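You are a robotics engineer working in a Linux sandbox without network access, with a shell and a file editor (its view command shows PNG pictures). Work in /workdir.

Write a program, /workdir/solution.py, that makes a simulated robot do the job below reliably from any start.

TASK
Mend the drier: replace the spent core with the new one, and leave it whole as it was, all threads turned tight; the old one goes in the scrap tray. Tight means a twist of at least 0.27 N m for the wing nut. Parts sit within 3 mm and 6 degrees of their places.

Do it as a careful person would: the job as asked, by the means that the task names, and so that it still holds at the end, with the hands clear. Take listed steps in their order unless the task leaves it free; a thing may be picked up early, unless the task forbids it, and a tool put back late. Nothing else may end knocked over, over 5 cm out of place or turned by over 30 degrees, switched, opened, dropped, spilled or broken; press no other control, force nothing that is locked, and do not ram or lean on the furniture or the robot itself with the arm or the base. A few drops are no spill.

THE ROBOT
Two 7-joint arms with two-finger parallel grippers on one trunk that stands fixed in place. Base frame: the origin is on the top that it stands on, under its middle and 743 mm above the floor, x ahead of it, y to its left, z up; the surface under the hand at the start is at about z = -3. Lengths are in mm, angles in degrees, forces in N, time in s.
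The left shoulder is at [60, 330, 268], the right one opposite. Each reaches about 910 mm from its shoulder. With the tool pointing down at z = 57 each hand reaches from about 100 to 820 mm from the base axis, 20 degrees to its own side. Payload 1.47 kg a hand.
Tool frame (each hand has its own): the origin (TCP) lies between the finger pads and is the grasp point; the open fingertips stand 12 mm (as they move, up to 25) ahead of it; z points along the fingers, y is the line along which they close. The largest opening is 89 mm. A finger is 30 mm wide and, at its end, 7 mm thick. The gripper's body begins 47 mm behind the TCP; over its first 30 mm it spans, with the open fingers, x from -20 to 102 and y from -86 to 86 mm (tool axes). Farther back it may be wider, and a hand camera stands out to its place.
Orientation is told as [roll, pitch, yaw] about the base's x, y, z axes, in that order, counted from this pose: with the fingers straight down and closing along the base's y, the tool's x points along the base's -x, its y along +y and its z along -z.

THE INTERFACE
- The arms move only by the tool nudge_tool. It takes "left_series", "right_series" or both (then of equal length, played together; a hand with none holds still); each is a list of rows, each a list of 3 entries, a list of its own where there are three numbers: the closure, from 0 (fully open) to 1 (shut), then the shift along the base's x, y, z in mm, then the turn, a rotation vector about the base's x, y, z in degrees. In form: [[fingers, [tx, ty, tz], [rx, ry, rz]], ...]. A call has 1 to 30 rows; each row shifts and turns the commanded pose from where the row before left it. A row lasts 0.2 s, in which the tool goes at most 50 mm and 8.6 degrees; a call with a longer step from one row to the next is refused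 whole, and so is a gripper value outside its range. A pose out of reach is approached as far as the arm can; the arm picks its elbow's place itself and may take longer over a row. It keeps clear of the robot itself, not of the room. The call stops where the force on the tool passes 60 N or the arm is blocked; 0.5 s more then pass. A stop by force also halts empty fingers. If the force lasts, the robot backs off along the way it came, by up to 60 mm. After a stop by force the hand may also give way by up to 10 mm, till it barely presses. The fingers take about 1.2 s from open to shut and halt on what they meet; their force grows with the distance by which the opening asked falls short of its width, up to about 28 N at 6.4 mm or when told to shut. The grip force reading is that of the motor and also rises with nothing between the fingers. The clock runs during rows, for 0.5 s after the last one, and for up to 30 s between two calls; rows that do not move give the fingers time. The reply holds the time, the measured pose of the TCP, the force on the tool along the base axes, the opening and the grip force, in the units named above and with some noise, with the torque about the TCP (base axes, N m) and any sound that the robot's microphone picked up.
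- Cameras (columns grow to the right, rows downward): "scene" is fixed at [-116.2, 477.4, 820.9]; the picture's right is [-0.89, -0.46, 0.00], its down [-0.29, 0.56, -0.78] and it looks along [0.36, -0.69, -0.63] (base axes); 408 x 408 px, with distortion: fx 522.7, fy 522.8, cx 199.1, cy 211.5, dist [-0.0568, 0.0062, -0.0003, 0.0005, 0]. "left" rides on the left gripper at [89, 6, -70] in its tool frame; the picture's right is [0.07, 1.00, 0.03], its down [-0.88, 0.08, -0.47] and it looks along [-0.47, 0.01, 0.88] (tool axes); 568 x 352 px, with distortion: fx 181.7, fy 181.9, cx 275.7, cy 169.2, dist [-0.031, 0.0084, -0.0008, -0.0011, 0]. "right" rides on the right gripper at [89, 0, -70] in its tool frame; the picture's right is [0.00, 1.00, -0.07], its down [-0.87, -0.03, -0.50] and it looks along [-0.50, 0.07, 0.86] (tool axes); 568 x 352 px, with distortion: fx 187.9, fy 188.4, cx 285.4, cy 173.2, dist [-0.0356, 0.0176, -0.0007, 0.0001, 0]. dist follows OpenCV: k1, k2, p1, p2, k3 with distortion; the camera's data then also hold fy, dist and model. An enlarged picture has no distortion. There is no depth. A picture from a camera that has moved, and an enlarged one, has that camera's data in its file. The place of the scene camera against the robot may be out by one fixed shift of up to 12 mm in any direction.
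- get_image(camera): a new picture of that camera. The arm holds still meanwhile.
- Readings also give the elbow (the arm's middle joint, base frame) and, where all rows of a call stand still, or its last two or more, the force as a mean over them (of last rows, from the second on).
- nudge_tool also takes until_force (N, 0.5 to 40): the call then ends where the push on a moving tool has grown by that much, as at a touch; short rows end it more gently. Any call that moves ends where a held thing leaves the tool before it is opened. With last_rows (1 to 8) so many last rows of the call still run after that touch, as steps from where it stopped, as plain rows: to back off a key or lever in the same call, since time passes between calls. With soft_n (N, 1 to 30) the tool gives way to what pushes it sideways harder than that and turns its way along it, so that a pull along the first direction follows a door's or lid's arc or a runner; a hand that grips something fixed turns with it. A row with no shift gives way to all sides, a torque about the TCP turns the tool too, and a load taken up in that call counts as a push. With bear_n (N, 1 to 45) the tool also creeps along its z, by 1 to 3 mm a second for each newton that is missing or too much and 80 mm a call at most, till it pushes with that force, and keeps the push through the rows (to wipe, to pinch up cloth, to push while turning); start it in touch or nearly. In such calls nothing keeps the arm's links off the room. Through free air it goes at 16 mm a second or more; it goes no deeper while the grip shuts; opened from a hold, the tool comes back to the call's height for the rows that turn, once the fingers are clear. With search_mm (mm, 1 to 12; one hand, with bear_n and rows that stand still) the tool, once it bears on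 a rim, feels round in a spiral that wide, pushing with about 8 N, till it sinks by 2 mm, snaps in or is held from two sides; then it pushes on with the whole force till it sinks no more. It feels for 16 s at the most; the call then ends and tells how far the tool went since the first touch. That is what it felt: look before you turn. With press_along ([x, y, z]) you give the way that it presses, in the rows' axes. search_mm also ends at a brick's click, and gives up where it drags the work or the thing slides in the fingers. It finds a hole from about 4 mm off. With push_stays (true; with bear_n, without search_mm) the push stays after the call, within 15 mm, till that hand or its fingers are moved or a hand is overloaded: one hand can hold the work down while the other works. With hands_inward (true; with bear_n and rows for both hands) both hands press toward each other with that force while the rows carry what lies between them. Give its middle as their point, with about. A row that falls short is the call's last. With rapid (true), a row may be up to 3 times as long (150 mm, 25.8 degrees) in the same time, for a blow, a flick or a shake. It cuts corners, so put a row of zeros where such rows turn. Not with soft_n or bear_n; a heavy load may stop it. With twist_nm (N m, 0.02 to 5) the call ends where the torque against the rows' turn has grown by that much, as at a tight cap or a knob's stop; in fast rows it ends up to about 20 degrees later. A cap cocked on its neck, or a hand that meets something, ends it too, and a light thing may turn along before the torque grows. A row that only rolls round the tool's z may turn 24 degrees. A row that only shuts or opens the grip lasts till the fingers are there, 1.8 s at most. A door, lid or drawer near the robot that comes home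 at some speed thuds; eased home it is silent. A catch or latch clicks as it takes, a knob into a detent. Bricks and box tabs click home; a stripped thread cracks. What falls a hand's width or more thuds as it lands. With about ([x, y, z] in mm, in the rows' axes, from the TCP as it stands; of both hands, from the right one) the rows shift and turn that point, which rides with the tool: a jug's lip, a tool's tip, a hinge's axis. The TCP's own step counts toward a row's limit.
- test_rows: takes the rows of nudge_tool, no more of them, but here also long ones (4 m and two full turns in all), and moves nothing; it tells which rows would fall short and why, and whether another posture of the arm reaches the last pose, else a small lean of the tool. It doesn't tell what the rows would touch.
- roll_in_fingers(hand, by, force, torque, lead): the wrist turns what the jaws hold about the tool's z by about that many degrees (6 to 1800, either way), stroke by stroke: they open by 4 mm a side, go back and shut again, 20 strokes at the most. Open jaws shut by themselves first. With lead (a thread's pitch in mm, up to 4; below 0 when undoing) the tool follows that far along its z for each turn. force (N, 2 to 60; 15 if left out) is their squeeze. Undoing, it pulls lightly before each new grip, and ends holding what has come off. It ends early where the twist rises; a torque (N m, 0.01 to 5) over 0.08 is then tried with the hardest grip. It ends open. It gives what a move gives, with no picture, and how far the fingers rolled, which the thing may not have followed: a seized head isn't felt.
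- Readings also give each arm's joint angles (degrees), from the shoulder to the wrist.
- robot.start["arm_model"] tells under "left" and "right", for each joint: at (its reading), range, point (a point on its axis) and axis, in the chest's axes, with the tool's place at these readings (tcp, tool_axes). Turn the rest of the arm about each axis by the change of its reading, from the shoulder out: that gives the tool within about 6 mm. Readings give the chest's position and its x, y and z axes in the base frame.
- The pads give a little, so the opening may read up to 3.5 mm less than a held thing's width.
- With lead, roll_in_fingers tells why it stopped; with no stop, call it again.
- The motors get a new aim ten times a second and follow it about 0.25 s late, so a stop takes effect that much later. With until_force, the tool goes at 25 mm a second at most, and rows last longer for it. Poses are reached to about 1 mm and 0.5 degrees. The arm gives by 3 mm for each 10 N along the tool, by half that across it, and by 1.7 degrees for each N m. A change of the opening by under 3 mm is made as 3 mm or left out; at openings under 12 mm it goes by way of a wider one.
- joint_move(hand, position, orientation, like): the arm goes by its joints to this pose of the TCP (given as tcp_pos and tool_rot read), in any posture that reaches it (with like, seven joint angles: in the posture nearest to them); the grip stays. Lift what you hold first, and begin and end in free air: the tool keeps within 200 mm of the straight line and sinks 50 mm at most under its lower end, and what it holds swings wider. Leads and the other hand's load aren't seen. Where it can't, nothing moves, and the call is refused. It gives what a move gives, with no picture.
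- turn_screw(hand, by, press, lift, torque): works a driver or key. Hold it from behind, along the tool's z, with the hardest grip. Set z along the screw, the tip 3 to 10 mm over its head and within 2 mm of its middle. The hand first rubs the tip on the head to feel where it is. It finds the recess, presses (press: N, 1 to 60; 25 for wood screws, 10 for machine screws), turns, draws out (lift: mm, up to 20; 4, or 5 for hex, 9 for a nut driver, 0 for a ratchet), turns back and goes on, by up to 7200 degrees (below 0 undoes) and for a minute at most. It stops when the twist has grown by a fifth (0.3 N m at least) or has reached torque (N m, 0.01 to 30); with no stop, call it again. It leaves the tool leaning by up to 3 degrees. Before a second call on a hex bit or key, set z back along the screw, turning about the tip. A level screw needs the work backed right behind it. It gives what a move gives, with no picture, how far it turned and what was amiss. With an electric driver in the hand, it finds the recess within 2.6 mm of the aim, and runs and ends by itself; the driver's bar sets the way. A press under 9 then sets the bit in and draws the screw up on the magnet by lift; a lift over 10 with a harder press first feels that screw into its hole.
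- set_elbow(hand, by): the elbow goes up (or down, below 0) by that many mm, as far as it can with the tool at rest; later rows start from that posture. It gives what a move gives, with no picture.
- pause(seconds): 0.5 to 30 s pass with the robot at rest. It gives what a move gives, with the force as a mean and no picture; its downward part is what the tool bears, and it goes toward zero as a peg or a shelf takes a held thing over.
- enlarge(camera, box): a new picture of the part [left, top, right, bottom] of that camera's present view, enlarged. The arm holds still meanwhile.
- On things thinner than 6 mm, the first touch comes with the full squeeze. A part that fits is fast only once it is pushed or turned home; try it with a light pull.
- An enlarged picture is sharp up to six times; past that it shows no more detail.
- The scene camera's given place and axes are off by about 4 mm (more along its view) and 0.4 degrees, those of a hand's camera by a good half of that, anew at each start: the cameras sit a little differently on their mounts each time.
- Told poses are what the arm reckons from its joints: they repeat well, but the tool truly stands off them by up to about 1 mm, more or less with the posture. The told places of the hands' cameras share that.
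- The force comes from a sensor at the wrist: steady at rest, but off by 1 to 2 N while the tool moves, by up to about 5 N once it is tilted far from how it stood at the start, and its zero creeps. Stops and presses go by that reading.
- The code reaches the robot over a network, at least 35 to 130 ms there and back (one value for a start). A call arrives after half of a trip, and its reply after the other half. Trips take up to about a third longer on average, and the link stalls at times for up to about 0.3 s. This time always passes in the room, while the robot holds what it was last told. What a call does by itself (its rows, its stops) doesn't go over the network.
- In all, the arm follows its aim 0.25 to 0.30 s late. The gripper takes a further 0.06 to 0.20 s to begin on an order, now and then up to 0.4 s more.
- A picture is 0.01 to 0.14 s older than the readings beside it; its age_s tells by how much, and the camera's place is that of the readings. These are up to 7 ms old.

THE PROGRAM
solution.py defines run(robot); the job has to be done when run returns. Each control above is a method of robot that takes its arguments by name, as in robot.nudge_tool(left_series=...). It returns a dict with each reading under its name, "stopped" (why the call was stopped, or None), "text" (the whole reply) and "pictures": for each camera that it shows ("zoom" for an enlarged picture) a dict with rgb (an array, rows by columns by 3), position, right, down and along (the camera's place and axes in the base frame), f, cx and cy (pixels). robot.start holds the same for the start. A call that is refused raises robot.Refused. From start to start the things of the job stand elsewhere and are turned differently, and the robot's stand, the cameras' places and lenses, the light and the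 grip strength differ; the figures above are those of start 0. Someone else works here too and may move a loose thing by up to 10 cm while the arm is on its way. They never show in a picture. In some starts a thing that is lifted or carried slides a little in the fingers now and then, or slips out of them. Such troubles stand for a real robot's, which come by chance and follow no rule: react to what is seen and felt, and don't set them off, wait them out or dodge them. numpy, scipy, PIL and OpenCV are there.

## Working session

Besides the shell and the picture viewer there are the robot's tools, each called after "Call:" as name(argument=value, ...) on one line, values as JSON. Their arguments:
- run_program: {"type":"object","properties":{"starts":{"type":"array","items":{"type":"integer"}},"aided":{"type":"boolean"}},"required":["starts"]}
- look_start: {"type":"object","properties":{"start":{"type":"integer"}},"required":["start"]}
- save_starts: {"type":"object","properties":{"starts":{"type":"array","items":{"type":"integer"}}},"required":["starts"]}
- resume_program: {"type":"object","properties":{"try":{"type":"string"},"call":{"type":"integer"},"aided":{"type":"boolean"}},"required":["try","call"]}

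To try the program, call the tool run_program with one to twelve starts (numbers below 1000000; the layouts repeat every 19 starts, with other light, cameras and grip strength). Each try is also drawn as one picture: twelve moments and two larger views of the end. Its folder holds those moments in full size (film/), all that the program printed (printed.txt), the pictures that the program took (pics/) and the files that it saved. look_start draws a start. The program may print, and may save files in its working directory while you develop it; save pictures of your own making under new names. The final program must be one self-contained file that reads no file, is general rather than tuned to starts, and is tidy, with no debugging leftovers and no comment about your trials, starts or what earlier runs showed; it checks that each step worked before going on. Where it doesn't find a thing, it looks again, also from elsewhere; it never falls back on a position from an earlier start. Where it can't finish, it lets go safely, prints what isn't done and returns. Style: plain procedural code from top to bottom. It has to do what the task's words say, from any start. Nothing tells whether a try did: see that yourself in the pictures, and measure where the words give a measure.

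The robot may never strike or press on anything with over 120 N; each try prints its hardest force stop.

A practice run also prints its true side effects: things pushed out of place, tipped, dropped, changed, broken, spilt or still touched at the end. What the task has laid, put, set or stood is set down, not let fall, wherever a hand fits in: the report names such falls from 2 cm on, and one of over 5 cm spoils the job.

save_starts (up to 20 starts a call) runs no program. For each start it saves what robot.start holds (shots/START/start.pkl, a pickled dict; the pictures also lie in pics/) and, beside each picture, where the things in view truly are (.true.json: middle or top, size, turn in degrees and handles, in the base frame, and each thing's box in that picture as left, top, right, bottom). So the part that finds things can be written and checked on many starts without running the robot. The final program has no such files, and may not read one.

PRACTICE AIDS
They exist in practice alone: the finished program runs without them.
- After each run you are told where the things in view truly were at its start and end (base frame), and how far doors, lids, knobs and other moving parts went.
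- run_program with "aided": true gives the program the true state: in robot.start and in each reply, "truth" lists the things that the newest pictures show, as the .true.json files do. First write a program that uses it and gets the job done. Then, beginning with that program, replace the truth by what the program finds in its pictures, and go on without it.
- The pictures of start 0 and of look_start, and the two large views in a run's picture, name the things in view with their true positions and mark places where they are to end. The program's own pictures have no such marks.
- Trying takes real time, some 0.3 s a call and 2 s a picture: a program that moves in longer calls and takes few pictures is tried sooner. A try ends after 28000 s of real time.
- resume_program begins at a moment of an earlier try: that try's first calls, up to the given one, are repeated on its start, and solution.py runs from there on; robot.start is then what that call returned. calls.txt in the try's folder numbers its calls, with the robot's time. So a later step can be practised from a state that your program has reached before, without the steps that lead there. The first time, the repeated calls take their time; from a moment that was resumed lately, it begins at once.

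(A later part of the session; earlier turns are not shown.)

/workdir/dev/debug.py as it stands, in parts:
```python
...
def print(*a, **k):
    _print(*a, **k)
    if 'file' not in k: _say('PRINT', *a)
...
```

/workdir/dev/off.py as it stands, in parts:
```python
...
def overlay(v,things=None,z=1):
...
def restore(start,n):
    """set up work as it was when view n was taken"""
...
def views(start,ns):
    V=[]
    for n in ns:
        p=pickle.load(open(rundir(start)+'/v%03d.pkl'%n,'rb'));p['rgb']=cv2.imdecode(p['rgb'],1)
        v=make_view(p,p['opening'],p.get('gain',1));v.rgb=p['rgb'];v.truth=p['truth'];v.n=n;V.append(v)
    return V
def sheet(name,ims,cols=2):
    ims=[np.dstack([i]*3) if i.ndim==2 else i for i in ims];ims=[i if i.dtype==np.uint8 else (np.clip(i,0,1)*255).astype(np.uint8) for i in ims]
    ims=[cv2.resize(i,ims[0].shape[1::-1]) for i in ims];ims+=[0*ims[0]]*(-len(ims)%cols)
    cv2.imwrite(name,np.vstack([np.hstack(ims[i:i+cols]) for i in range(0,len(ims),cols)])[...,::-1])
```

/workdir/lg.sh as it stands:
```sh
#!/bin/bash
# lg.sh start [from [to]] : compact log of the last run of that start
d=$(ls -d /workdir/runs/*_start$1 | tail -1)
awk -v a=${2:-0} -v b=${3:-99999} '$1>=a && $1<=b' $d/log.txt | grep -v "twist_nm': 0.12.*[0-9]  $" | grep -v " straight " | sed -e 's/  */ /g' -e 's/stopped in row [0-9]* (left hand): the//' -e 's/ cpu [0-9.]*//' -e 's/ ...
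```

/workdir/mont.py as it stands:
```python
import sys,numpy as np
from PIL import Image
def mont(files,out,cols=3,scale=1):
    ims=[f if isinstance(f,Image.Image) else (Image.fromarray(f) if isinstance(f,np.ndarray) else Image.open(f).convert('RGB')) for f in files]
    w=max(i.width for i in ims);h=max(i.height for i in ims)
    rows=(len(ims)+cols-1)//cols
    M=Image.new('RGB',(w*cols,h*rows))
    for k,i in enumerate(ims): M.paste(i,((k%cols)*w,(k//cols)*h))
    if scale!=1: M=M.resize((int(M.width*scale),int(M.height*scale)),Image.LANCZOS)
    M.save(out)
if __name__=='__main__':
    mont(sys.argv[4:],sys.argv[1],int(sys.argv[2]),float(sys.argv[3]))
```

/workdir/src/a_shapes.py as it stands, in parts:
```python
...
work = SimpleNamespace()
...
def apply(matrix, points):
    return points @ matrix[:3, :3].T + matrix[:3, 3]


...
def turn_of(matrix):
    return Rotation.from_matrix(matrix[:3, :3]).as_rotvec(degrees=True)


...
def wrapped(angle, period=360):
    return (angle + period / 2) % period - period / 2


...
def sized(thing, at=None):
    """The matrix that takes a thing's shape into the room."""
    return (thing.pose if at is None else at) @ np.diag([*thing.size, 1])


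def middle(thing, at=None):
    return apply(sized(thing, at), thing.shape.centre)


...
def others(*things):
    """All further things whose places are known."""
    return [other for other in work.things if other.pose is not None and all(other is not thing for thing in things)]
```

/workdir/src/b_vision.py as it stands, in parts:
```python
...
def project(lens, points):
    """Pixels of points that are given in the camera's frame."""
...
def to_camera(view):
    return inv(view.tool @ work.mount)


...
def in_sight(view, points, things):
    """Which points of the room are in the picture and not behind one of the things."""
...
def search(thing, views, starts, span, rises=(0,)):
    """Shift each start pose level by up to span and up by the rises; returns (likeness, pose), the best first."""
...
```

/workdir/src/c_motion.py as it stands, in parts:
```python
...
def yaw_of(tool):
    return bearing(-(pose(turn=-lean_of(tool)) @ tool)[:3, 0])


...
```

```bash
cd /workdir && W=150 ./lg.sh 9 750 2000 | head -30; echo; W=150 ./lg.sh 16 220 2000 | head -60
```

```text
 755.6 DROP ('wing nut', 3, 'across', 0.9) [255.3 -145. 216.3]
 765.0 PRINT Mishap: the wing nut has slipped.
 773.5 identify -> 0.22 shell [244.5 -89.5 109.9] foot 38.4 yaw 90.6 tilt 0.1 | true [245, -90, 108] foot 38.0 yaw -89.0 tilt 0 v92-93 q 0.82 l 0.26 c
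 783.5 identify -> 0.22 scrap tray [214.1 183.9 14. ] foot -2.0 yaw 140.6 tilt 0.0 | true [213, 185, 14] foot -3.0 yaw -39.0 tilt 0 v94-95 q 0.73 l 0.
 789.0 identify -> 0.28 spent core [213.7 183.3 41.4] foot 0.8 yaw 100.2 tilt 0.3 | true [214, 183, 42] foot 1.0 yaw -80.0 tilt 0 v96-97 q 0.75 l 0.37
 796.7 identify -> 0.33 wing nut [340.6 69.7 9.9] foot -2.5 yaw 60.5 tilt 0.1 | true [341, 70, 9] foot -3.0 yaw -120.0 tilt 0 v99-100 q 0.88 l 0.37 c4
 848.2 identify -> 0.0 wing nut [340. 70. 10.1] foot -2.3 yaw 60.0 tilt 0.0 | true [341, 70, 9] foot -3.0 yaw -120.0 tilt 0 v105-106 q 0.54 l 0.29 c51
 862.5 identify -> 0.0 wing nut [338. 68. 10.1] foot -2.3 yaw 60.0 tilt 0.0 | true [341, 70, 9] foot -3.0 yaw -120.0 tilt 0 v107-108 q 0.54 l 0.29 c51
 877.8 identify -> 0.0 wing nut [342. 72. 10.1] foot -2.3 yaw 60.0 tilt 0.0 | true [341, 70, 9] foot -3.0 yaw -120.0 tilt 0 v109-110 q 0.55 l 0.28 c52
 877.8 identify -> 0.0 wing nut [340. 70. 10.1] foot -2.3 yaw 60.0 tilt 0.0 | true [341, 70, 9] foot -3.0 yaw -120.0 tilt 0 v105-106 q 0.55 l 0.30 c52
 877.8 identify -> 0.0 wing nut [338. 68. 10.1] foot -2.3 yaw 60.0 tilt 0.0 | true [341, 70, 9] foot -3.0 yaw -120.0 tilt 0 v107-108 q 0.54 l 0.29 c52
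 877.8 identify -> 0.0 wing nut [342. 72. 10.1] foot -2.3 yaw 60.0 tilt 0.0 | true [341, 70, 9] foot -3.0 yaw -120.0 tilt 0 v109-110 q 0.53 l 0.29 c52
 877.8 hunt -> False wing nut [342. 72. 10.1] foot -2.3 yaw 60.0 tilt 0.0 | true [341, 70, 9] foot -3.0 yaw -120.0 tilt 0 v101-110 c526
 914.4 x left hand would fall short: row 2, 3 (row 2: the arm is stretched; short by 20.0 mm and 1.0 degrees; no clear posture reaches the 
 914.4 x left hand would fall short: row 4 (row 4: the arm is stretched; short by 58.0 mm and 27.0 degrees; no clear posture reaches the la
 914.4 x left hand would fall short: row 3, 4 (row 3: the arm is stretched; short by 48.0 mm and 19.0 degrees; no clear posture reaches the
 914.4 x left hand would fall short: row 4, 5 (row 4: the arm is stretched; short by 85.0 mm and 33.0 degrees; no clear posture reaches the
 914.4 x left hand would fall short: row 3, 4, 5, 6 (row 3: the arm is stretched; short by 33.0 mm and 19.0 degrees; no clear posture reach
 914.4 x left hand would fall short: row 4, 5, 6, 7, 8, 9 (row 4: the arm is stretched; short by 18.0 mm and 20.0 degrees; no clear posture
 914.4 x left hand would fall short: row 2, 3, 4 (row 2: the arm is stretched; short by 37.0 mm and 1.0 degrees; no clear posture reaches t
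 914.4 x left hand would fall short: row 4, 5, 6, 7 (row 4: the arm is stretched; short by 4.0 mm and 2.0 degrees; no clear posture reaches
 914.4 x left hand would fall short: row 5, 6, 7 (row 5: the arm is stretched; short by 48.0 mm and 34.0 degrees; no clear posture reaches 
 914.4 x left hand would fall short: row 3 (row 3: the arm is stretched; short by 113.0 mm and 5.0 degrees; no clear posture reaches the la
 914.4 x left hand would fall short: row 2, 3 (row 2: the arm is stretched; short by 66.0 mm and 3.0 degrees; no clear posture reaches the 
 968.0 identify -> 0.0 wing nut [342. 70. 10.1] foot -2.3 yaw 60.0 tilt 0.0 | true [341, 70, 9] foot -3.0 yaw -120.0 tilt 0 v115-116 q 0.67 l 0.28 c64
 976.0 identify -> 0.0 wing nut [338.2 68. 22.4] foot 10.1 yaw 60.0 tilt 0.0 | true [341, 70, 9] foot -3.0 yaw -120.0 tilt 0 v117-118 q 0.75 l 0.32 c6
 987.1 identify -> 0.0 wing nut [338. 66. 10.1] foot 22.4 yaw 60.0 tilt 180.0 | true [341, 70, 9] foot -3.0 yaw -120.0 tilt 0 v119-120 q 0.78 l 0.31 c
 987.1 identify -> 0.0 wing nut [342. 70. 10.1] foot -2.3 yaw 60.0 tilt 0.0 | true [341, 70, 9] foot -3.0 yaw -120.0 tilt 0 v115-116 q 0.67 l 0.29 c65
 987.1 identify -> 0.0 wing nut [338.2 68. 22.4] foot 10.1 yaw 60.0 tilt 0.0 | true [341, 70, 9] foot -3.0 yaw -120.0 tilt 0 v117-118 q 0.75 l 0.32 c6
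 987.1 identify -> 0.0 wing nut [338. 66. 10.1] foot 22.4 yaw 60.0 tilt 180.0 | true [341, 70, 9] foot -3.0 yaw -120.0 tilt 0 v119-120 q 0.78 l 0.33 c

 232.1 look_in_hand -> True wing nut [129.7 -81. 23.5] foot 10.5 yaw 59.8 tilt 0.1 | true [130, -81, 24] foot 12.0 yaw -120.0 tilt 0 v25-25 grip [-0.3
 234.2 . {'until_force': 5} [129.7, -80.7, 32.6] -119.9 F [-0.1, 0.3, 0.9] Tz -0.01 w 5.3 the force on the tool changed by as much 
 234.2 lower_onto -> None wing nut [130. -80. 3.6] foot -9.4 yaw 60.0 tilt 0.0 | true [130, -81, 24] foot 12.0 yaw -120.0 tilt 0 v24-25 c134
 234.2 tool [129.7 -80.7 32.6] yaw -120 lean [-0.2 0.2] wrist 134 w 5.3
 235.9 take_nut_off -> None wing nut [130. -80. 3.6] foot -9.4 yaw 60.0 tilt 0.0 | true [130, -81, 24] foot 12.0 yaw -120.0 tilt 0 v24-25 c135
 245.7 identify -> 0.33 wing nut [130.8 -80.7 5. ] foot -7.9 yaw 60.2 tilt 0.6 | true [130, -81, 6] foot -7.0 yaw -120.0 tilt 0 v26-27 q 0.89 l 0.38 c
 256.2 straddle -> (180, np.float64(166.92377875912598)) wing nut [277. -31.2 166.5] foot 153.5 yaw 46.9 tilt 0.0 | true [277, -31, 168] foot 155.0 ya
 344.2 . {} [210.6, 18.3, 216.3] -120.2 F [0.2, 0.0, -0.1] Tz 0.0 w 0.0 the held thing left the tool; the comman 
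 348.3 PRINT Mishap: the wing nut has slipped.
 357.6 identify -> 0.28 shell [276. -92.9 107.8] foot 32.8 yaw 88.8 tilt 0.2 | true [275, -93, 108] foot 35.0 yaw -91.0 tilt 0 v28-29 q 0.88 l 0.31 c2
 368.7 identify -> 0.2 scrap tray [331.2 186.2 6.5] foot -10.7 yaw -4.3 tilt 0.0 | true [334, 187, 11] foot -7.0 yaw -94.0 tilt 0 v30-31 q 0.61 l 0.33
 387.5 identify -> 0.24 new core [259.5 -305. 32.3] foot -10.3 yaw 2.7 tilt 0.5 | true [259, -305, 35] foot -7.0 yaw -72.0 tilt 0 v32-33 q 0.75 l 0.33
 395.0 identify -> 0.34 wing nut [130.4 -80.5 4.6] foot -8.4 yaw 60.3 tilt 0.2 | true [130, -81, 6] foot -7.0 yaw -120.0 tilt 0 v35-36 q 0.90 l 0.38 c
 438.4 identify -> 0.0 wing nut [130. -82. 3.6] foot -9.4 yaw 60.0 tilt 0.0 | true [130, -81, 6] foot -7.0 yaw -120.0 tilt 0 v41-41 q 0.97 l 0.26 c247
 442.4 identify -> 0.0 wing nut [130. -82. 3.6] foot -9.4 yaw 60.0 tilt 0.0 | true [130, -81, 6] foot -7.0 yaw -120.0 tilt 0 v42-42 q 0.88 l 0.26 c250
 451.8 identify -> 0.25 wing nut [135.7 264.4 -1.9] foot -1.9 yaw 145.4 tilt 90.0 | true [135, 265, 1] foot -7.0 yaw -36.0 tilt 90 v43-44 q 0.79 l 0.3
 451.8 identify -> 0.0 wing nut [135.7 264.4 -1.9] foot -1.9 yaw 145.4 tilt 90.0 | true [135, 265, 1] foot -7.0 yaw -36.0 tilt 90 q 0.00 l 0.00 c256
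 451.8 identify -> 0.0 wing nut [135.7 264.4 -1.9] foot -1.9 yaw 145.4 tilt 90.0 | true [135, 265, 1] foot -7.0 yaw -36.0 tilt 90 q 0.00 l 0.00 c256
 451.8 identify -> 0.0 wing nut [130. -82. 3.6] foot -9.4 yaw 60.0 tilt 0.0 | true [130, -81, 6] foot -7.0 yaw -120.0 tilt 0 v41-41 q 0.96 l 0.26 c256
 451.8 identify -> 0.0 wing nut [130. -82. 3.6] foot -9.4 yaw 60.0 tilt 0.0 | true [130, -81, 6] foot -7.0 yaw -120.0 tilt 0 v42-42 q 0.97 l 0.27 c256
 451.8 identify -> 0.28 wing nut [135.4 264.1 -2.1] foot -1.4 yaw 145.3 tilt 93.1 | true [135, 265, 1] foot -7.0 yaw -36.0 tilt 90 v43-44 q 0.88 l 0.3
 451.8 identify -> 0.0 wing nut [135.4 264.1 -2.1] foot -1.4 yaw 145.3 tilt 93.1 | true [135, 265, 1] foot -7.0 yaw -36.0 tilt 90 q 0.00 l 0.00 c256
 451.8 identify -> 0.0 wing nut [135.4 264.1 -2.1] foot -1.4 yaw 145.3 tilt 93.1 | true [135, 265, 1] foot -7.0 yaw -36.0 tilt 90 q 0.00 l 0.00 c256
 451.8 hunt -> False wing nut [135.4 264.1 -2.1] foot -1.4 yaw 145.3 tilt 93.1 | true [135, 265, 1] foot -7.0 yaw -36.0 tilt 90 v37-44 c256
 531.9 identify -> 0.0 wing nut [130. -82. 3.6] foot -9.4 yaw 60.0 tilt 0.0 | true [130, -81, 6] foot -7.0 yaw -120.0 tilt 0 v49-50 q 0.78 l 0.31 c271
 536.8 identify -> 0.0 wing nut [130. -82. 3.6] foot -9.4 yaw 60.0 tilt 0.0 | true [130, -81, 6] foot -7.0 yaw -120.0 tilt 0 v51-51 q 0.83 l 0.24 c274
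 545.9 identify -> 0.27 wing nut [135.6 264.3 -1.3] foot -1.3 yaw 144.5 tilt 89.8 | true [135, 265, 1] foot -7.0 yaw -36.0 tilt 90 v52-53 q 0.94 l 0.2
 545.9 identify -> 0.0 wing nut [135.6 264.3 -1.3] foot -1.3 yaw 144.5 tilt 89.8 | true [135, 265, 1] foot -7.0 yaw -36.0 tilt 90 q 0.00 l 0.00 c280
 545.9 identify -> 0.0 wing nut [135.6 264.3 -1.3] foot -1.3 yaw 144.5 tilt 89.8 | true [135, 265, 1] foot -7.0 yaw -36.0 tilt 90 q 0.00 l 0.00 c280
 545.9 identify -> 0.0 wing nut [130. -82. 3.6] foot -9.4 yaw 60.0 tilt 0.0 | true [130, -81, 6] foot -7.0 yaw -120.0 tilt 0 v49-50 q 0.78 l 0.34 c280
 545.9 identify -> 0.0 wing nut [130. -82. 3.6] foot -9.4 yaw 60.0 tilt 0.0 | true [130, -81, 6] foot -7.0 yaw -120.0 tilt 0 v51-51 q 0.95 l 0.27 c280
 545.9 identify -> 0.29 wing nut [135.6 264.3 -1.3] foot -1.3 yaw 144.6 tilt 89.9 | true [135, 265, 1] foot -7.0 yaw -36.0 tilt 90 v52-53 q 0.94 l 0.3
 545.9 identify -> 0.0 wing nut [135.6 264.3 -1.3] foot -1.3 yaw 144.6 tilt 89.9 | true [135, 265, 1] foot -7.0 yaw -36.0 tilt 90 q 0.00 l 0.00 c280
 545.9 identify -> 0.0 wing nut [135.6 264.3 -1.3] foot -1.3 yaw 144.6 tilt 89.9 | true [135, 265, 1] foot -7.0 yaw -36.0 tilt 90 q 0.00 l 0.00 c280
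 545.9 hunt -> False wing nut [135.6 264.3 -1.3] foot -1.3 yaw 144.6 tilt 89.9 | true [135, 265, 1] foot -7.0 yaw -36.0 tilt 90 v45-53 c280
 625.1 identify -> 0.0 wing nut [130. -80. 3.6] foot -9.4 yaw 60.0 tilt 0.0 | true [130, -81, 6] foot -7.0 yaw -120.0 tilt 0 v58-59 q 0.73 l 0.32 c296
 636.0 identify -> 0.24 wing nut [134.9 264. -3.7] foot -1.5 yaw 144.2 tilt 99.7 | true [135, 265, 1] foot -7.0 yaw -36.0 tilt 90 v60-61 q 0.77 l 0.31
 636.0 identify -> 0.0 wing nut [134.9 264. -3.7] foot -1.5 yaw 144.2 tilt 99.7 | true [135, 265, 1] foot -7.0 yaw -36.0 tilt 90 q 0.00 l 0.00 c302
 636.0 identify -> 0.0 wing nut [134.9 264. -3.7] foot -1.5 yaw 144.2 tilt 99.7 | true [135, 265, 1] foot -7.0 yaw -36.0 tilt 90 q 0.00 l 0.00 c302
 647.8 identify -> 0.0 wing nut [130.6 -80.5 17.8] foot 4.8 yaw 60.0 tilt 0.0 | true [130, -81, 6] foot -7.0 yaw -120.0 tilt 0 v62-63 q 0.93 l 0.39 c3
 647.8 identify -> 0.0 wing nut [130. -80. 3.6] foot -9.4 yaw 60.0 tilt 0.0 | true [130, -81, 6] foot -7.0 yaw -120.0 tilt 0 v58-59 q 0.73 l 0.30 c309
 647.8 identify -> 0.27 wing nut [135. 263.9 -2.3] foot -1.6 yaw 145.6 tilt 93.4 | true [135, 265, 1] foot -7.0 yaw -36.0 tilt 90 v60-61 q 0.81 l 0.33
 647.8 identify -> 0.0 wing nut [135. 263.9 -2.3] foot -1.6 yaw 145.6 tilt 93.4 | true [135, 265, 1] foot -7.0 yaw -36.0 tilt 90 q 0.00 l 0.00 c309
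 647.8 identify -> 0.0 wing nut [135. 263.9 -2.3] foot -1.6 yaw 145.6 tilt 93.4 | true [135, 265, 1] foot -7.0 yaw -36.0 tilt 90 q 0.00 l 0.00 c309
 647.8 identify -> 0.0 wing nut [130.6 -80.5 17.8] foot 4.8 yaw 60.0 tilt 0.0 | true [130, -81, 6] foot -7.0 yaw -120.0 tilt 0 v62-63 q 0.93 l 0.39 c3
 647.8 hunt -> False wing nut [130.6 -80.5 17.8] foot 4.8 yaw 60.0 tilt 0.0 | true [130, -81, 6] foot -7.0 yaw -120.0 tilt 0 v54-63 c309
 718.7 identify -> 0.0 wing nut [130. -82. 3.6] foot -9.4 yaw 60.0 tilt 0.0 | true [130, -81, 6] foot -7.0 yaw -120.0 tilt 0 v68-68 q 0.96 l 0.25 c321
 728.7 identify -> 0.17 wing nut [136. 263.7 -1.7] foot -1.1 yaw 143.6 tilt 92.5 | true [135, 265, 1] foot -7.0 yaw -36.0 tilt 90 v69-70 q 0.61 l 0.28
 728.7 identify -> 0.0 wing nut [136. 263.7 -1.7] foot -1.1 yaw 143.6 tilt 92.5 | true [135, 265, 1] foot -7.0 yaw -36.0 tilt 90 q 0.00 l 0.00 c327
 728.7 identify -> 0.0 wing nut [136. 263.7 -1.7] foot -1.1 yaw 143.6 tilt 92.5 | true [135, 265, 1] foot -7.0 yaw -36.0 tilt 90 q 0.00 l 0.00 c327
 733.5 elbow [-209.0, 297.9, 390.9] [-4.5, -75.6, 11.6, 139.2, 12.4, 115.8, -26.0]
 737.1 identify -> 0.23 wing nut [135.2 264.1 -2.3] foot 0.1 yaw 144.4 tilt 100.6 | true [135, 265, 1] foot -7.0 yaw -36.0 tilt 90 v71-72 q 0.77 l 0.3
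 737.1 identify -> 0.0 wing nut [135.2 264.1 -2.3] foot 0.1 yaw 144.4 tilt 100.6 | true [135, 265, 1] foot -7.0 yaw -36.0 tilt 90 q 0.00 l 0.00 c333
 737.1 identify -> 0.0 wing nut [135.2 264.1 -2.3] foot 0.1 yaw 144.4 tilt 100.6 | true [135, 265, 1] foot -7.0 yaw -36.0 tilt 90 q 0.00 l 0.00 c333
 737.1 identify -> 0.0 wing nut [130. -82. 3.6] foot -9.4 yaw 60.0 tilt 0.0 | true [130, -81, 6] foot -7.0 yaw -120.0 tilt 0 v68-68 q 0.96 l 0.27 c333
 737.1 identify -> 0.22 wing nut [135.8 263.9 -4. ] foot -4.2 yaw 144.4 tilt 89.0 | true [135, 265, 1] foot -7.0 yaw -36.0 tilt 90 v69-70 q 0.74 l 0.3
 737.1 identify -> 0.0 wing nut [135.8 263.9 -4. ] foot -4.2 yaw 144.4 tilt 89.0 | true [135, 265, 1] foot -7.0 yaw -36.0 tilt 90 q 0.00 l 0.00 c333
 737.1 identify -> 0.0 wing nut [135.8 263.9 -4. ] foot -4.2 yaw 144.4 tilt 89.0 | true [135, 265, 1] foot -7.0 yaw -36.0 tilt 90 q 0.00 l 0.00 c333
 737.1 identify -> 0.25 wing nut [135.2 264.3 -3.1] foot -1.0 yaw 143.7 tilt 99.3 | true [135, 265, 1] foot -7.0 yaw -36.0 tilt 90 v71-72 q 0.79 l 0.3
 737.1 identify -> 0.0 wing nut [135.2 264.3 -3.1] foot -1.0 yaw 143.7 tilt 99.3 | true [135, 265, 1] foot -7.0 yaw -36.0 tilt 90 q 0.00 l 0.00 c333
```

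View /workdir/runs/019_start9/film.png

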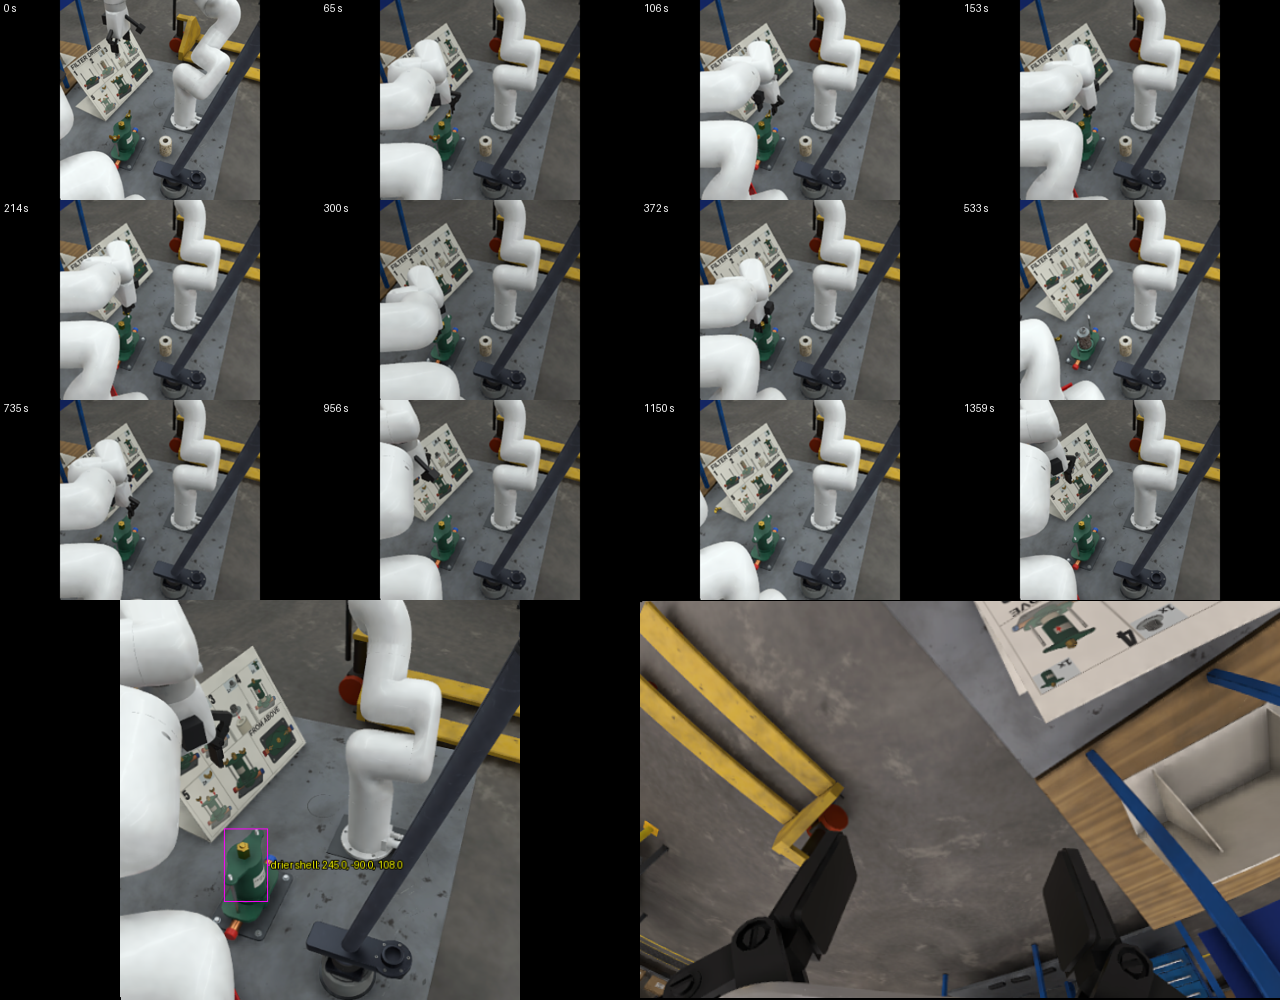

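```bash
cd /workdir && ls runs/019_start9/film runs/019_start6/film; python3 -c "
import cv2,glob,numpy as np
a=cv2.imread(sorted(glob.glob('runs/019_start9/film/*'))[10]);b=cv2.imread(sorted(glob.glob('runs/019_start6/film/*'))[8]);print(a.shape)
cv2.imwrite('/tmp/a.png',np.hstack([cv2.resize(x,(700,700)) for x in (a,b)]))"; for s in 1 2 14; do echo == $s; W=150 ./lg.sh $s 0 2000 | grep -A60 DROP | grep "shell\|PRINT\|MOVED\|tool \[" | head -16; done
```

```text
runs/019_start6/film:
00_0s.png
01_64s.png
02_91s.png
03_132s.png
04_186s.png
05_258s.png
06_319s.png
07_438s.png
08_602s.png
09_805s.png
10_894s.png
11_1031s.png

runs/019_start9/film:
00_0s.png
01_65s.png
02_106s.png
03_153s.png
04_214s.png
05_300s.png
06_372s.png
07_533s.png
08_735s.png
09_956s.png
10_1150s.png
11_1359s.png
(400, 640, 3)
== 1
 404.2 DROP ('shell', 1, 'across', 0.9) [344.9 275.3 324.6]
 413.2 PRINT Mishap: the shell has slipped.
 417.6 MOVED wing nut [[160.0, 115.0, 10.0], [295.0, -50.0, 10.0]] [306.0, -102.0, 10.0] -71.0 0
 417.6 MOVED scrap tray [[312.0, 83.0, 15.0]] [314.0, 18.0, 15.0] -75.0 0
 458.4 identify -> 0.08 shell [272.3 158.5 30.6] foot 28.8 yaw -23.8 tilt 88.6 | true [273, 162, 32] foot -28.0 yaw -26.0 tilt 89 v38-39 q 0.51 l 0.16
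 469.5 identify -> 0.2 shell [271.8 159.6 31.3] foot 28.9 yaw -25.7 tilt 88.1 | true [273, 162, 32] foot -28.0 yaw -26.0 tilt 89 v40-41 q 0.68 l 0.29 
 469.5 hunt -> True shell [271.8 159.6 31.3] foot 28.9 yaw -25.7 tilt 88.1 | true [273, 162, 32] foot -28.0 yaw -26.0 tilt 89 v34-41 c257
 617.6 still_there -> True shell [272.2 160.5 31.3] foot 28.9 yaw -26.0 tilt 88.1 | true [273, 162, 32] foot -28.0 yaw -26.0 tilt 89 v74-74 q 0.75 l 0
 624.6 pick -> None shell [272.2 160.5 31.3] foot 28.9 yaw -26.0 tilt 88.1 | true [273, 162, 32] foot -28.0 yaw -26.0 tilt 89 v72-74 c354
 624.6 tool [274.5 165.1 36. ] yaw 65 lean [-0. -0.1] wrist -72 w 67.6
 630.7 look_in_hand -> True shell [340.6 236.5 91.8] foot 18.4 yaw -20.7 tilt 1.0 | true [341, 236, 90] foot 18.0 yaw -21.0 tilt 1 v75-75 grip [-67.9 
 633.2 lower_onto -> None shell [340. 235. 69.8] foot -3.6 yaw -20.0 tilt 0.0 | true [341, 236, 90] foot 18.0 yaw -21.0 tilt 1 v75-75 c358
 633.2 tool [340.1 240.7 65.4] yaw 90 lean [-88.6 -0.2] wrist -136 w 67.6
 646.7 identify -> 0.24 shell [340.5 237.9 69.9] foot -3.5 yaw -21.6 tilt 0.3 | true [341, 238, 68] foot -3.0 yaw -22.0 tilt 0 v76-77 q 0.83 l 0.29 c3
 663.5 tool [167.9 -74.3 152.8] yaw -45 lean [0.1 0.6] wrist -151 w 26.8
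 674.4 tool [474.7 25.1 36.3] yaw -0 lean [-0.1 -0.3] wrist -151 w 26.8
== 2
 582.1 DROP ('shell', 2, 'rise', 60) [130.9 114.5 201.1]
 591.5 PRINT Mishap: the shell has slipped.
 638.6 identify -> 0.34 shell [67.7 149.6 28.7] foot 28.4 yaw -151.6 tilt 89.7 | true [69, 148, 29] foot -21.0 yaw -152.0 tilt 90 v73-74 q 0.91 l 0.37
 649.8 identify -> 0.35 shell [68.1 149.3 29.1] foot 28.7 yaw -151.5 tilt 89.7 | true [69, 148, 29] foot -21.0 yaw -152.0 tilt 90 v75-76 q 0.87 l 0.40
 649.8 hunt -> True shell [68.1 149.3 29.1] foot 28.7 yaw -151.5 tilt 89.7 | true [69, 148, 29] foot -21.0 yaw -152.0 tilt 90 v69-76 c392
 710.9 still_there -> True shell [68.1 149.3 29.1] foot 28.7 yaw -151.5 tilt 89.7 | true [69, 148, 29] foot -21.0 yaw -152.0 tilt 90 v91-91 q 0.89 l 0
 717.6 pick -> None shell [68.1 149.3 29.1] foot 28.7 yaw -151.5 tilt 89.7 | true [69, 148, 29] foot -21.0 yaw -152.0 tilt 90 v89-91 c441
 717.6 tool [70.8 143.5 32.8] yaw -62 lean [4.2 2.5] wrist -134 w 69.9
 730.5 look_in_hand -> True shell [429.9 -79.6 94.8] foot 20.5 yaw -60.1 tilt 4.2 | true [430, -80, 93] foot 17.0 yaw -60.0 tilt 4 v92-92 grip [-68. -
 733.2 lower_onto -> None shell [430. -80. 71.5] foot -2.8 yaw -60.0 tilt 4.0 | true [430, -80, 93] foot 17.0 yaw -60.0 tilt 4 v92-92 c447
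 733.2 tool [433.6 -76.9 64.2] yaw 40 lean [-59. 68.6] wrist -115 w 69.9
 752.2 identify -> 0.29 shell [430.4 -78.7 68.6] foot -5.8 yaw -62.7 tilt 0.0 | true [431, -79, 66] foot -6.0 yaw -63.0 tilt 0 v93-94 q 0.85 l 0.33 c4
 761.0 still_there -> True shell [430.4 -78.9 68.6] foot -5.8 yaw -62.7 tilt 0.0 | true [431, -79, 66] foot -6.0 yaw -63.0 tilt 0 v96-96 q 0.88 l 0.26
 768.5 pick -> None shell [430.4 -78.9 68.6] foot -5.8 yaw -62.7 tilt 0.0 | true [431, -79, 66] foot -6.0 yaw -63.0 tilt 0 v95-96 c468
 768.5 tool [430.5 -79. 138.4] yaw 27 lean [-0.2 -0. ] wrist -103 w 23.1
 774.7 look_in_hand -> True shell [265.4 -27.2 239.4] foot 165.0 yaw 83.5 tilt 0.5 | true [265, -28, 237] foot 164.0 yaw 83.0 tilt 1 v97-97 grip [0.3 
== 14
 588.4 DROP ('shell', 2, 'across', 0.7) [318.5 -7.5 319.9]
 597.5 PRINT Mishap: the shell has slipped.
 602.8 MOVED wing nut [[161.0, 24.0, 9.0], [431.0, 70.0, 9.0]] [852.0, -249.0, 5.0] -49.0 90
 643.1 identify -> 0.0 shell [447.2 86.3 30.4] foot 30.4 yaw 150.0 tilt 90.0 | true [452, 81, 31] foot -18.0 yaw -35.0 tilt 90 v73-74 q 0.41 l 0.17 c3
 651.7 identify -> 0.23 shell [451.7 82.6 28.4] foot 28.3 yaw 145.6 tilt 89.9 | true [452, 81, 31] foot -18.0 yaw -35.0 tilt 90 v75-76 q 0.75 l 0.31 c
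 661.7 identify -> 0.28 shell [452.2 82.8 30. ] foot 29.6 yaw 145.4 tilt 89.7 | true [452, 81, 31] foot -18.0 yaw -35.0 tilt 90 v77-78 q 0.77 l 0.36 c
 661.7 hunt -> True shell [452.2 82.8 30. ] foot 29.6 yaw 145.4 tilt 89.7 | true [452, 81, 31] foot -18.0 yaw -35.0 tilt 90 v69-78 c393
1179.8 PRINT Stopped: cannot find the wing nut. Not done: put the shell in its place; put a wing nut on; tighten a wing nut; put a wing nut on; tighte
```

View /tmp/a.png

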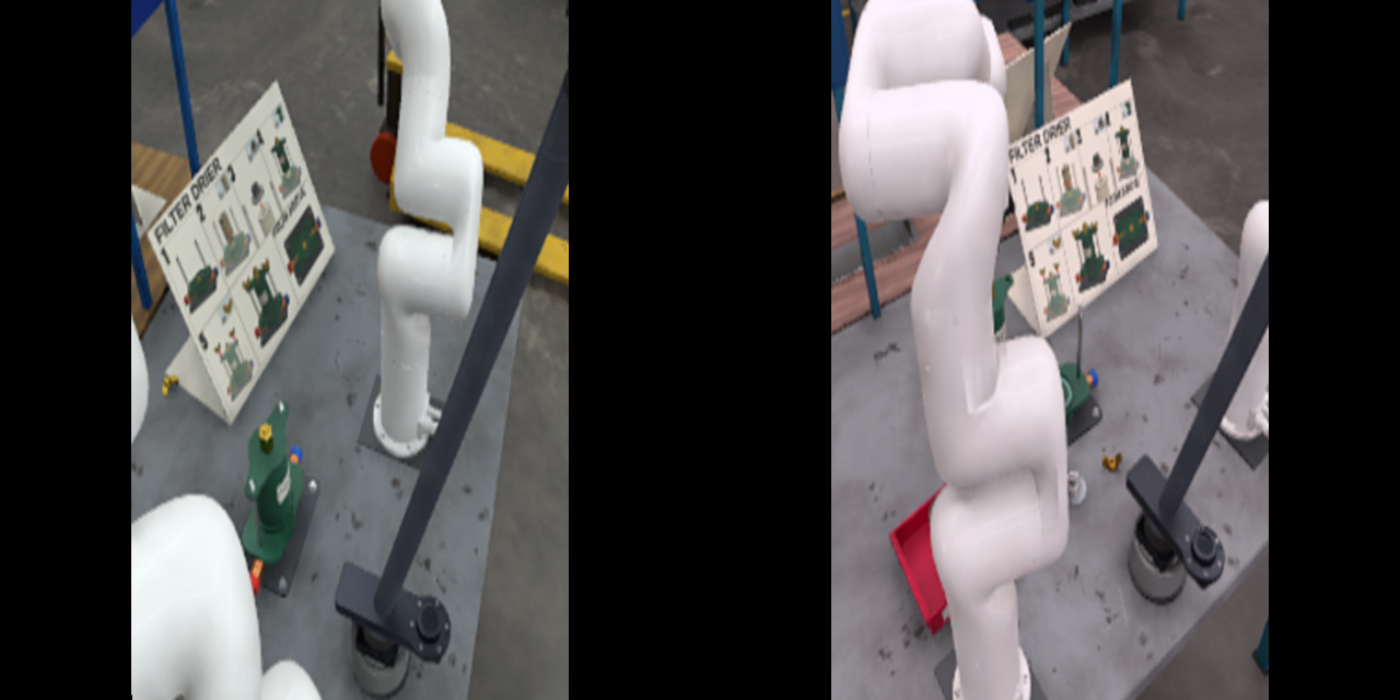

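```bash
cd /workdir && cat > dev/h1.py <<'EOF'
exec(open('/workdir/dev/off.py').read())
import re
for n in (106,107,118,119,121,122,142,143):
    p=restore(12,n);print(n,np.array(p['position']),yaw_of(work.tool).round())
print('table',work.table, (inv(work.told_mount)@work.mount)[:3,3],turn_of(inv(work.told_mount)@work.mount))
rows={}
for d in sorted(glob.glob('runs/01[89]_start*')):
    s=d[5:];done=set()
    for l in open(d+'/log.txt'):
        m=re.search(r'identify -> (0\.\d+) (spent core|scrap tray|new core|wing nut|shell|spring plate) .* v(\d+)-(\d+)',l)
        if not m or float(m[1])<0.2 or m[2] in done or int(m[4])<20: continue
        done.add(m[2]);n=int(m[4])
        try: restore(s,n+1)
        except Exception: continue
        v=views(s,[n])[0];t=[t for t in work.things if t.name==m[2]]
        t=min([x for x in t if x.pose is not None],key=lambda x:norm(project(v.lens,apply(to_camera(v),middle(x)))-v.lens.size/2))
        P=apply(sized(t),t.shape.cloud);P=P[in_sight(v,P,others()+v.fingers)]
        u=project(v.lens,apply(to_camera(v),P)).round().astype(int)
        hsv=cv2.cvtColor(v.image/work.grey,cv2.COLOR_RGB2HSV)[u[:,1],u[:,0]]
        h=wrapped(hsv[:,0]-60)+60
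        rows.setdefault(m[2],[]).append(np.r_[np.percentile(h,[20,50,80]),100*np.percentile(hsv[:,1],[20,50,80]),100*np.percentile(hsv[:,2],[20,50,80])])
for k,r in rows.items():
    r=np.array(r);print(k,len(r));print(' min',r.min(0));print(' med',np.median(r,0));print(' max',r.max(0))
EOF
python3 dev/h1.py
```

```text
106 [569.7 104.7 179.5] -180.0
107 [473.6 192.6 179.9] -90.0
118 [528.9 253.5 179.7] 150.0
119 [403.4 213.4 180.5] 60.0
121 [398.3  54.1 179.8] 30.0
122 [523.6  25.1 179.9] 120.0
142 [547.8 146.9 179.6] -150.0
143 [520.   19.9 179.6] 120.0
table -3.505330311038918 [0.4 0.3 4.2] [ 0.1  0.  -0.3]
new core 24
 min [31.9 33.7 35.1  7.2  7.8 20.  64.4 80.2 92.3]
 med [ 38.1  40.5  42.2  14.8  25.2  31.4  86.2 104.1 123.7]
 max [ 44.9  46.2  48.9  20.3  29.7  37.2 108.3 133.1 160.6]
wing nut 24
 min [34.4 42.4 59.6 33.5 44.4 55.3 36.5 49.6 71.9]
 med [ 41.4  47.8  78.4  44.6  60.7  69.6  48.   66.  109.8]
 max [ 46.3  56.9  98.5  60.7  77.3  85.9  62.3  93.  150.2]
shell 24
 min [102.3 134.4 138.1  10.4  20.9  35.9  45.1  59.4  66.6]
 med [114.8 146.8 149.6  16.7  35.7  48.3  61.5  75.1  85.3]
 max [142.5 162.4 163.9  32.6  46.7  58.7  77.1  92.2 106.7]
spring plate 23
 min [-25.4 106.3 143.1   1.7   2.9   4.2  57.7  75.9  95.6]
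 med [ 35.3 171.6 196.1   1.9   3.6   4.9  69.3  94.7 124.9]
 max [ 59.5 213.9 222.4   3.7   5.9   8.1 110.9 158.6 222.3]
spent core 21
 min [-4.5  6.4 17.4 11.4 17.7 25.9 32.2 49.  61.2]
 med [21.3 25.6 31.2 15.9 24.6 33.8 42.5 61.6 79. ]
 max [31.7 38.1 50.2 32.8 39.9 51.7 53.4 77.1 94. ]
scrap tray 24
 min [-12.3 -12.  -11.6  57.9  72.5  83.2  62.5  80.3  95.7]
 med [  0.9   1.4   1.9  71.9  80.1  93.4  87.8 112.6 135.3]
 max [  8.7  10.1  10.4  83.9  91.4  99.1 116.7 152.5 176.6]
```

```bash
cd /workdir && W=130 ./lg.sh 12 0 2000 | grep "identify -> 0.[1-9].*\(nut\|shell\|new core\).*foot -" | head -8; cat > dev/h2.py <<'EOF'
exec(open('/workdir/dev/off.py').read())
restore(12,108);ims=[overlay(v,[work.plate]) for v in views(12,[106,107])]
restore(12,120);ims+=[overlay(v,[work.tray]) for v in views(12,[118,119])]
restore(12,123);ims+=[overlay(v,[work.plate]) for v in views(12,[121,122])]
sheet('/tmp/a.png',ims,2)
EOF
python3 dev/h2.py
```

```text
 117.1 identify -> 0.28 new core [536.9 28.3 36.5] foot -3.2 yaw 0.5 tilt 0.2 | true [537, 27, 36] foot -4.0 yaw 29.0 tilt 0 v25-2
 124.8 identify -> 0.25 new core [536.9 28. 35.8] foot -3.9 yaw 0.8 tilt 0.2 | true [537, 27, 36] foot -4.0 yaw 29.0 tilt 0 v27-28
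 257.7 identify -> 0.35 wing nut [191. -50.9 8. ] foot -4.1 yaw -119.5 tilt 0.3 | true [191, -51, 8] foot -4.0 yaw 60.0 tilt 0 v34
 393.7 identify -> 0.35 wing nut [310.4 188.4 7.8] foot -4.2 yaw -99.9 tilt 0.1 | true [310, 188, 8] foot -4.0 yaw 80.0 tilt 0 v38
 428.8 identify -> 0.28 shell [143.2 54.1 65.9] foot -4.0 yaw 80.4 tilt 0.1 | true [143, 54, 64] foot -4.0 yaw -100.0 tilt 0 v43-4
 474.3 identify -> 0.28 shell [143.4 54.2 66.2] foot -3.7 yaw 80.5 tilt 0.1 | true [143, 54, 64] foot -4.0 yaw -100.0 tilt 0 v49-5
 495.3 identify -> 0.24 new core [536.9 27.9 35.2] foot -4.5 yaw 0.8 tilt 0.3 | true [537, 27, 36] foot -4.0 yaw 29.0 tilt 0 v54-5
 569.6 identify -> 0.35 wing nut [190.7 -50.9 8. ] foot -4.1 yaw -119.2 tilt 0.2 | true [191, -51, 8] foot -4.0 yaw 60.0 tilt 0 v6
```

View /tmp/a.png

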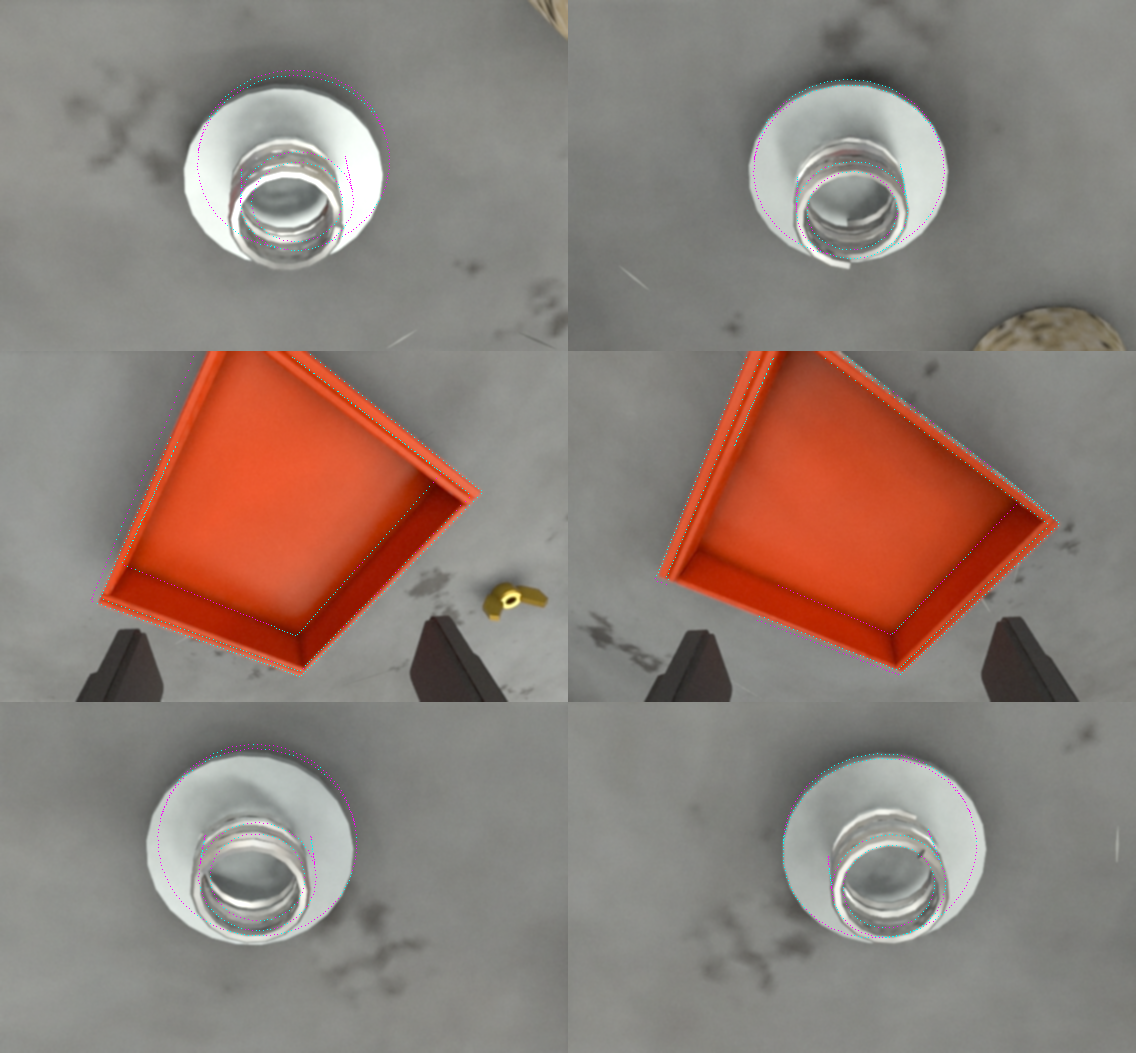

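```bash
cd /workdir && cat > dev/h2.py <<'EOF'
exec(open('/workdir/dev/off.py').read())
restore(16,45);ims=[overlay(v,[work.trunk]) for v in views(16,[43,44,38,39])]
restore(8,116);ims+=[overlay(v,[work.trunk]+work.nuts) for v in views(8,[113,114])]
sheet('/tmp/a.png',ims,2)
EOF
python3 dev/h2.py
```

```text
(no output)
```

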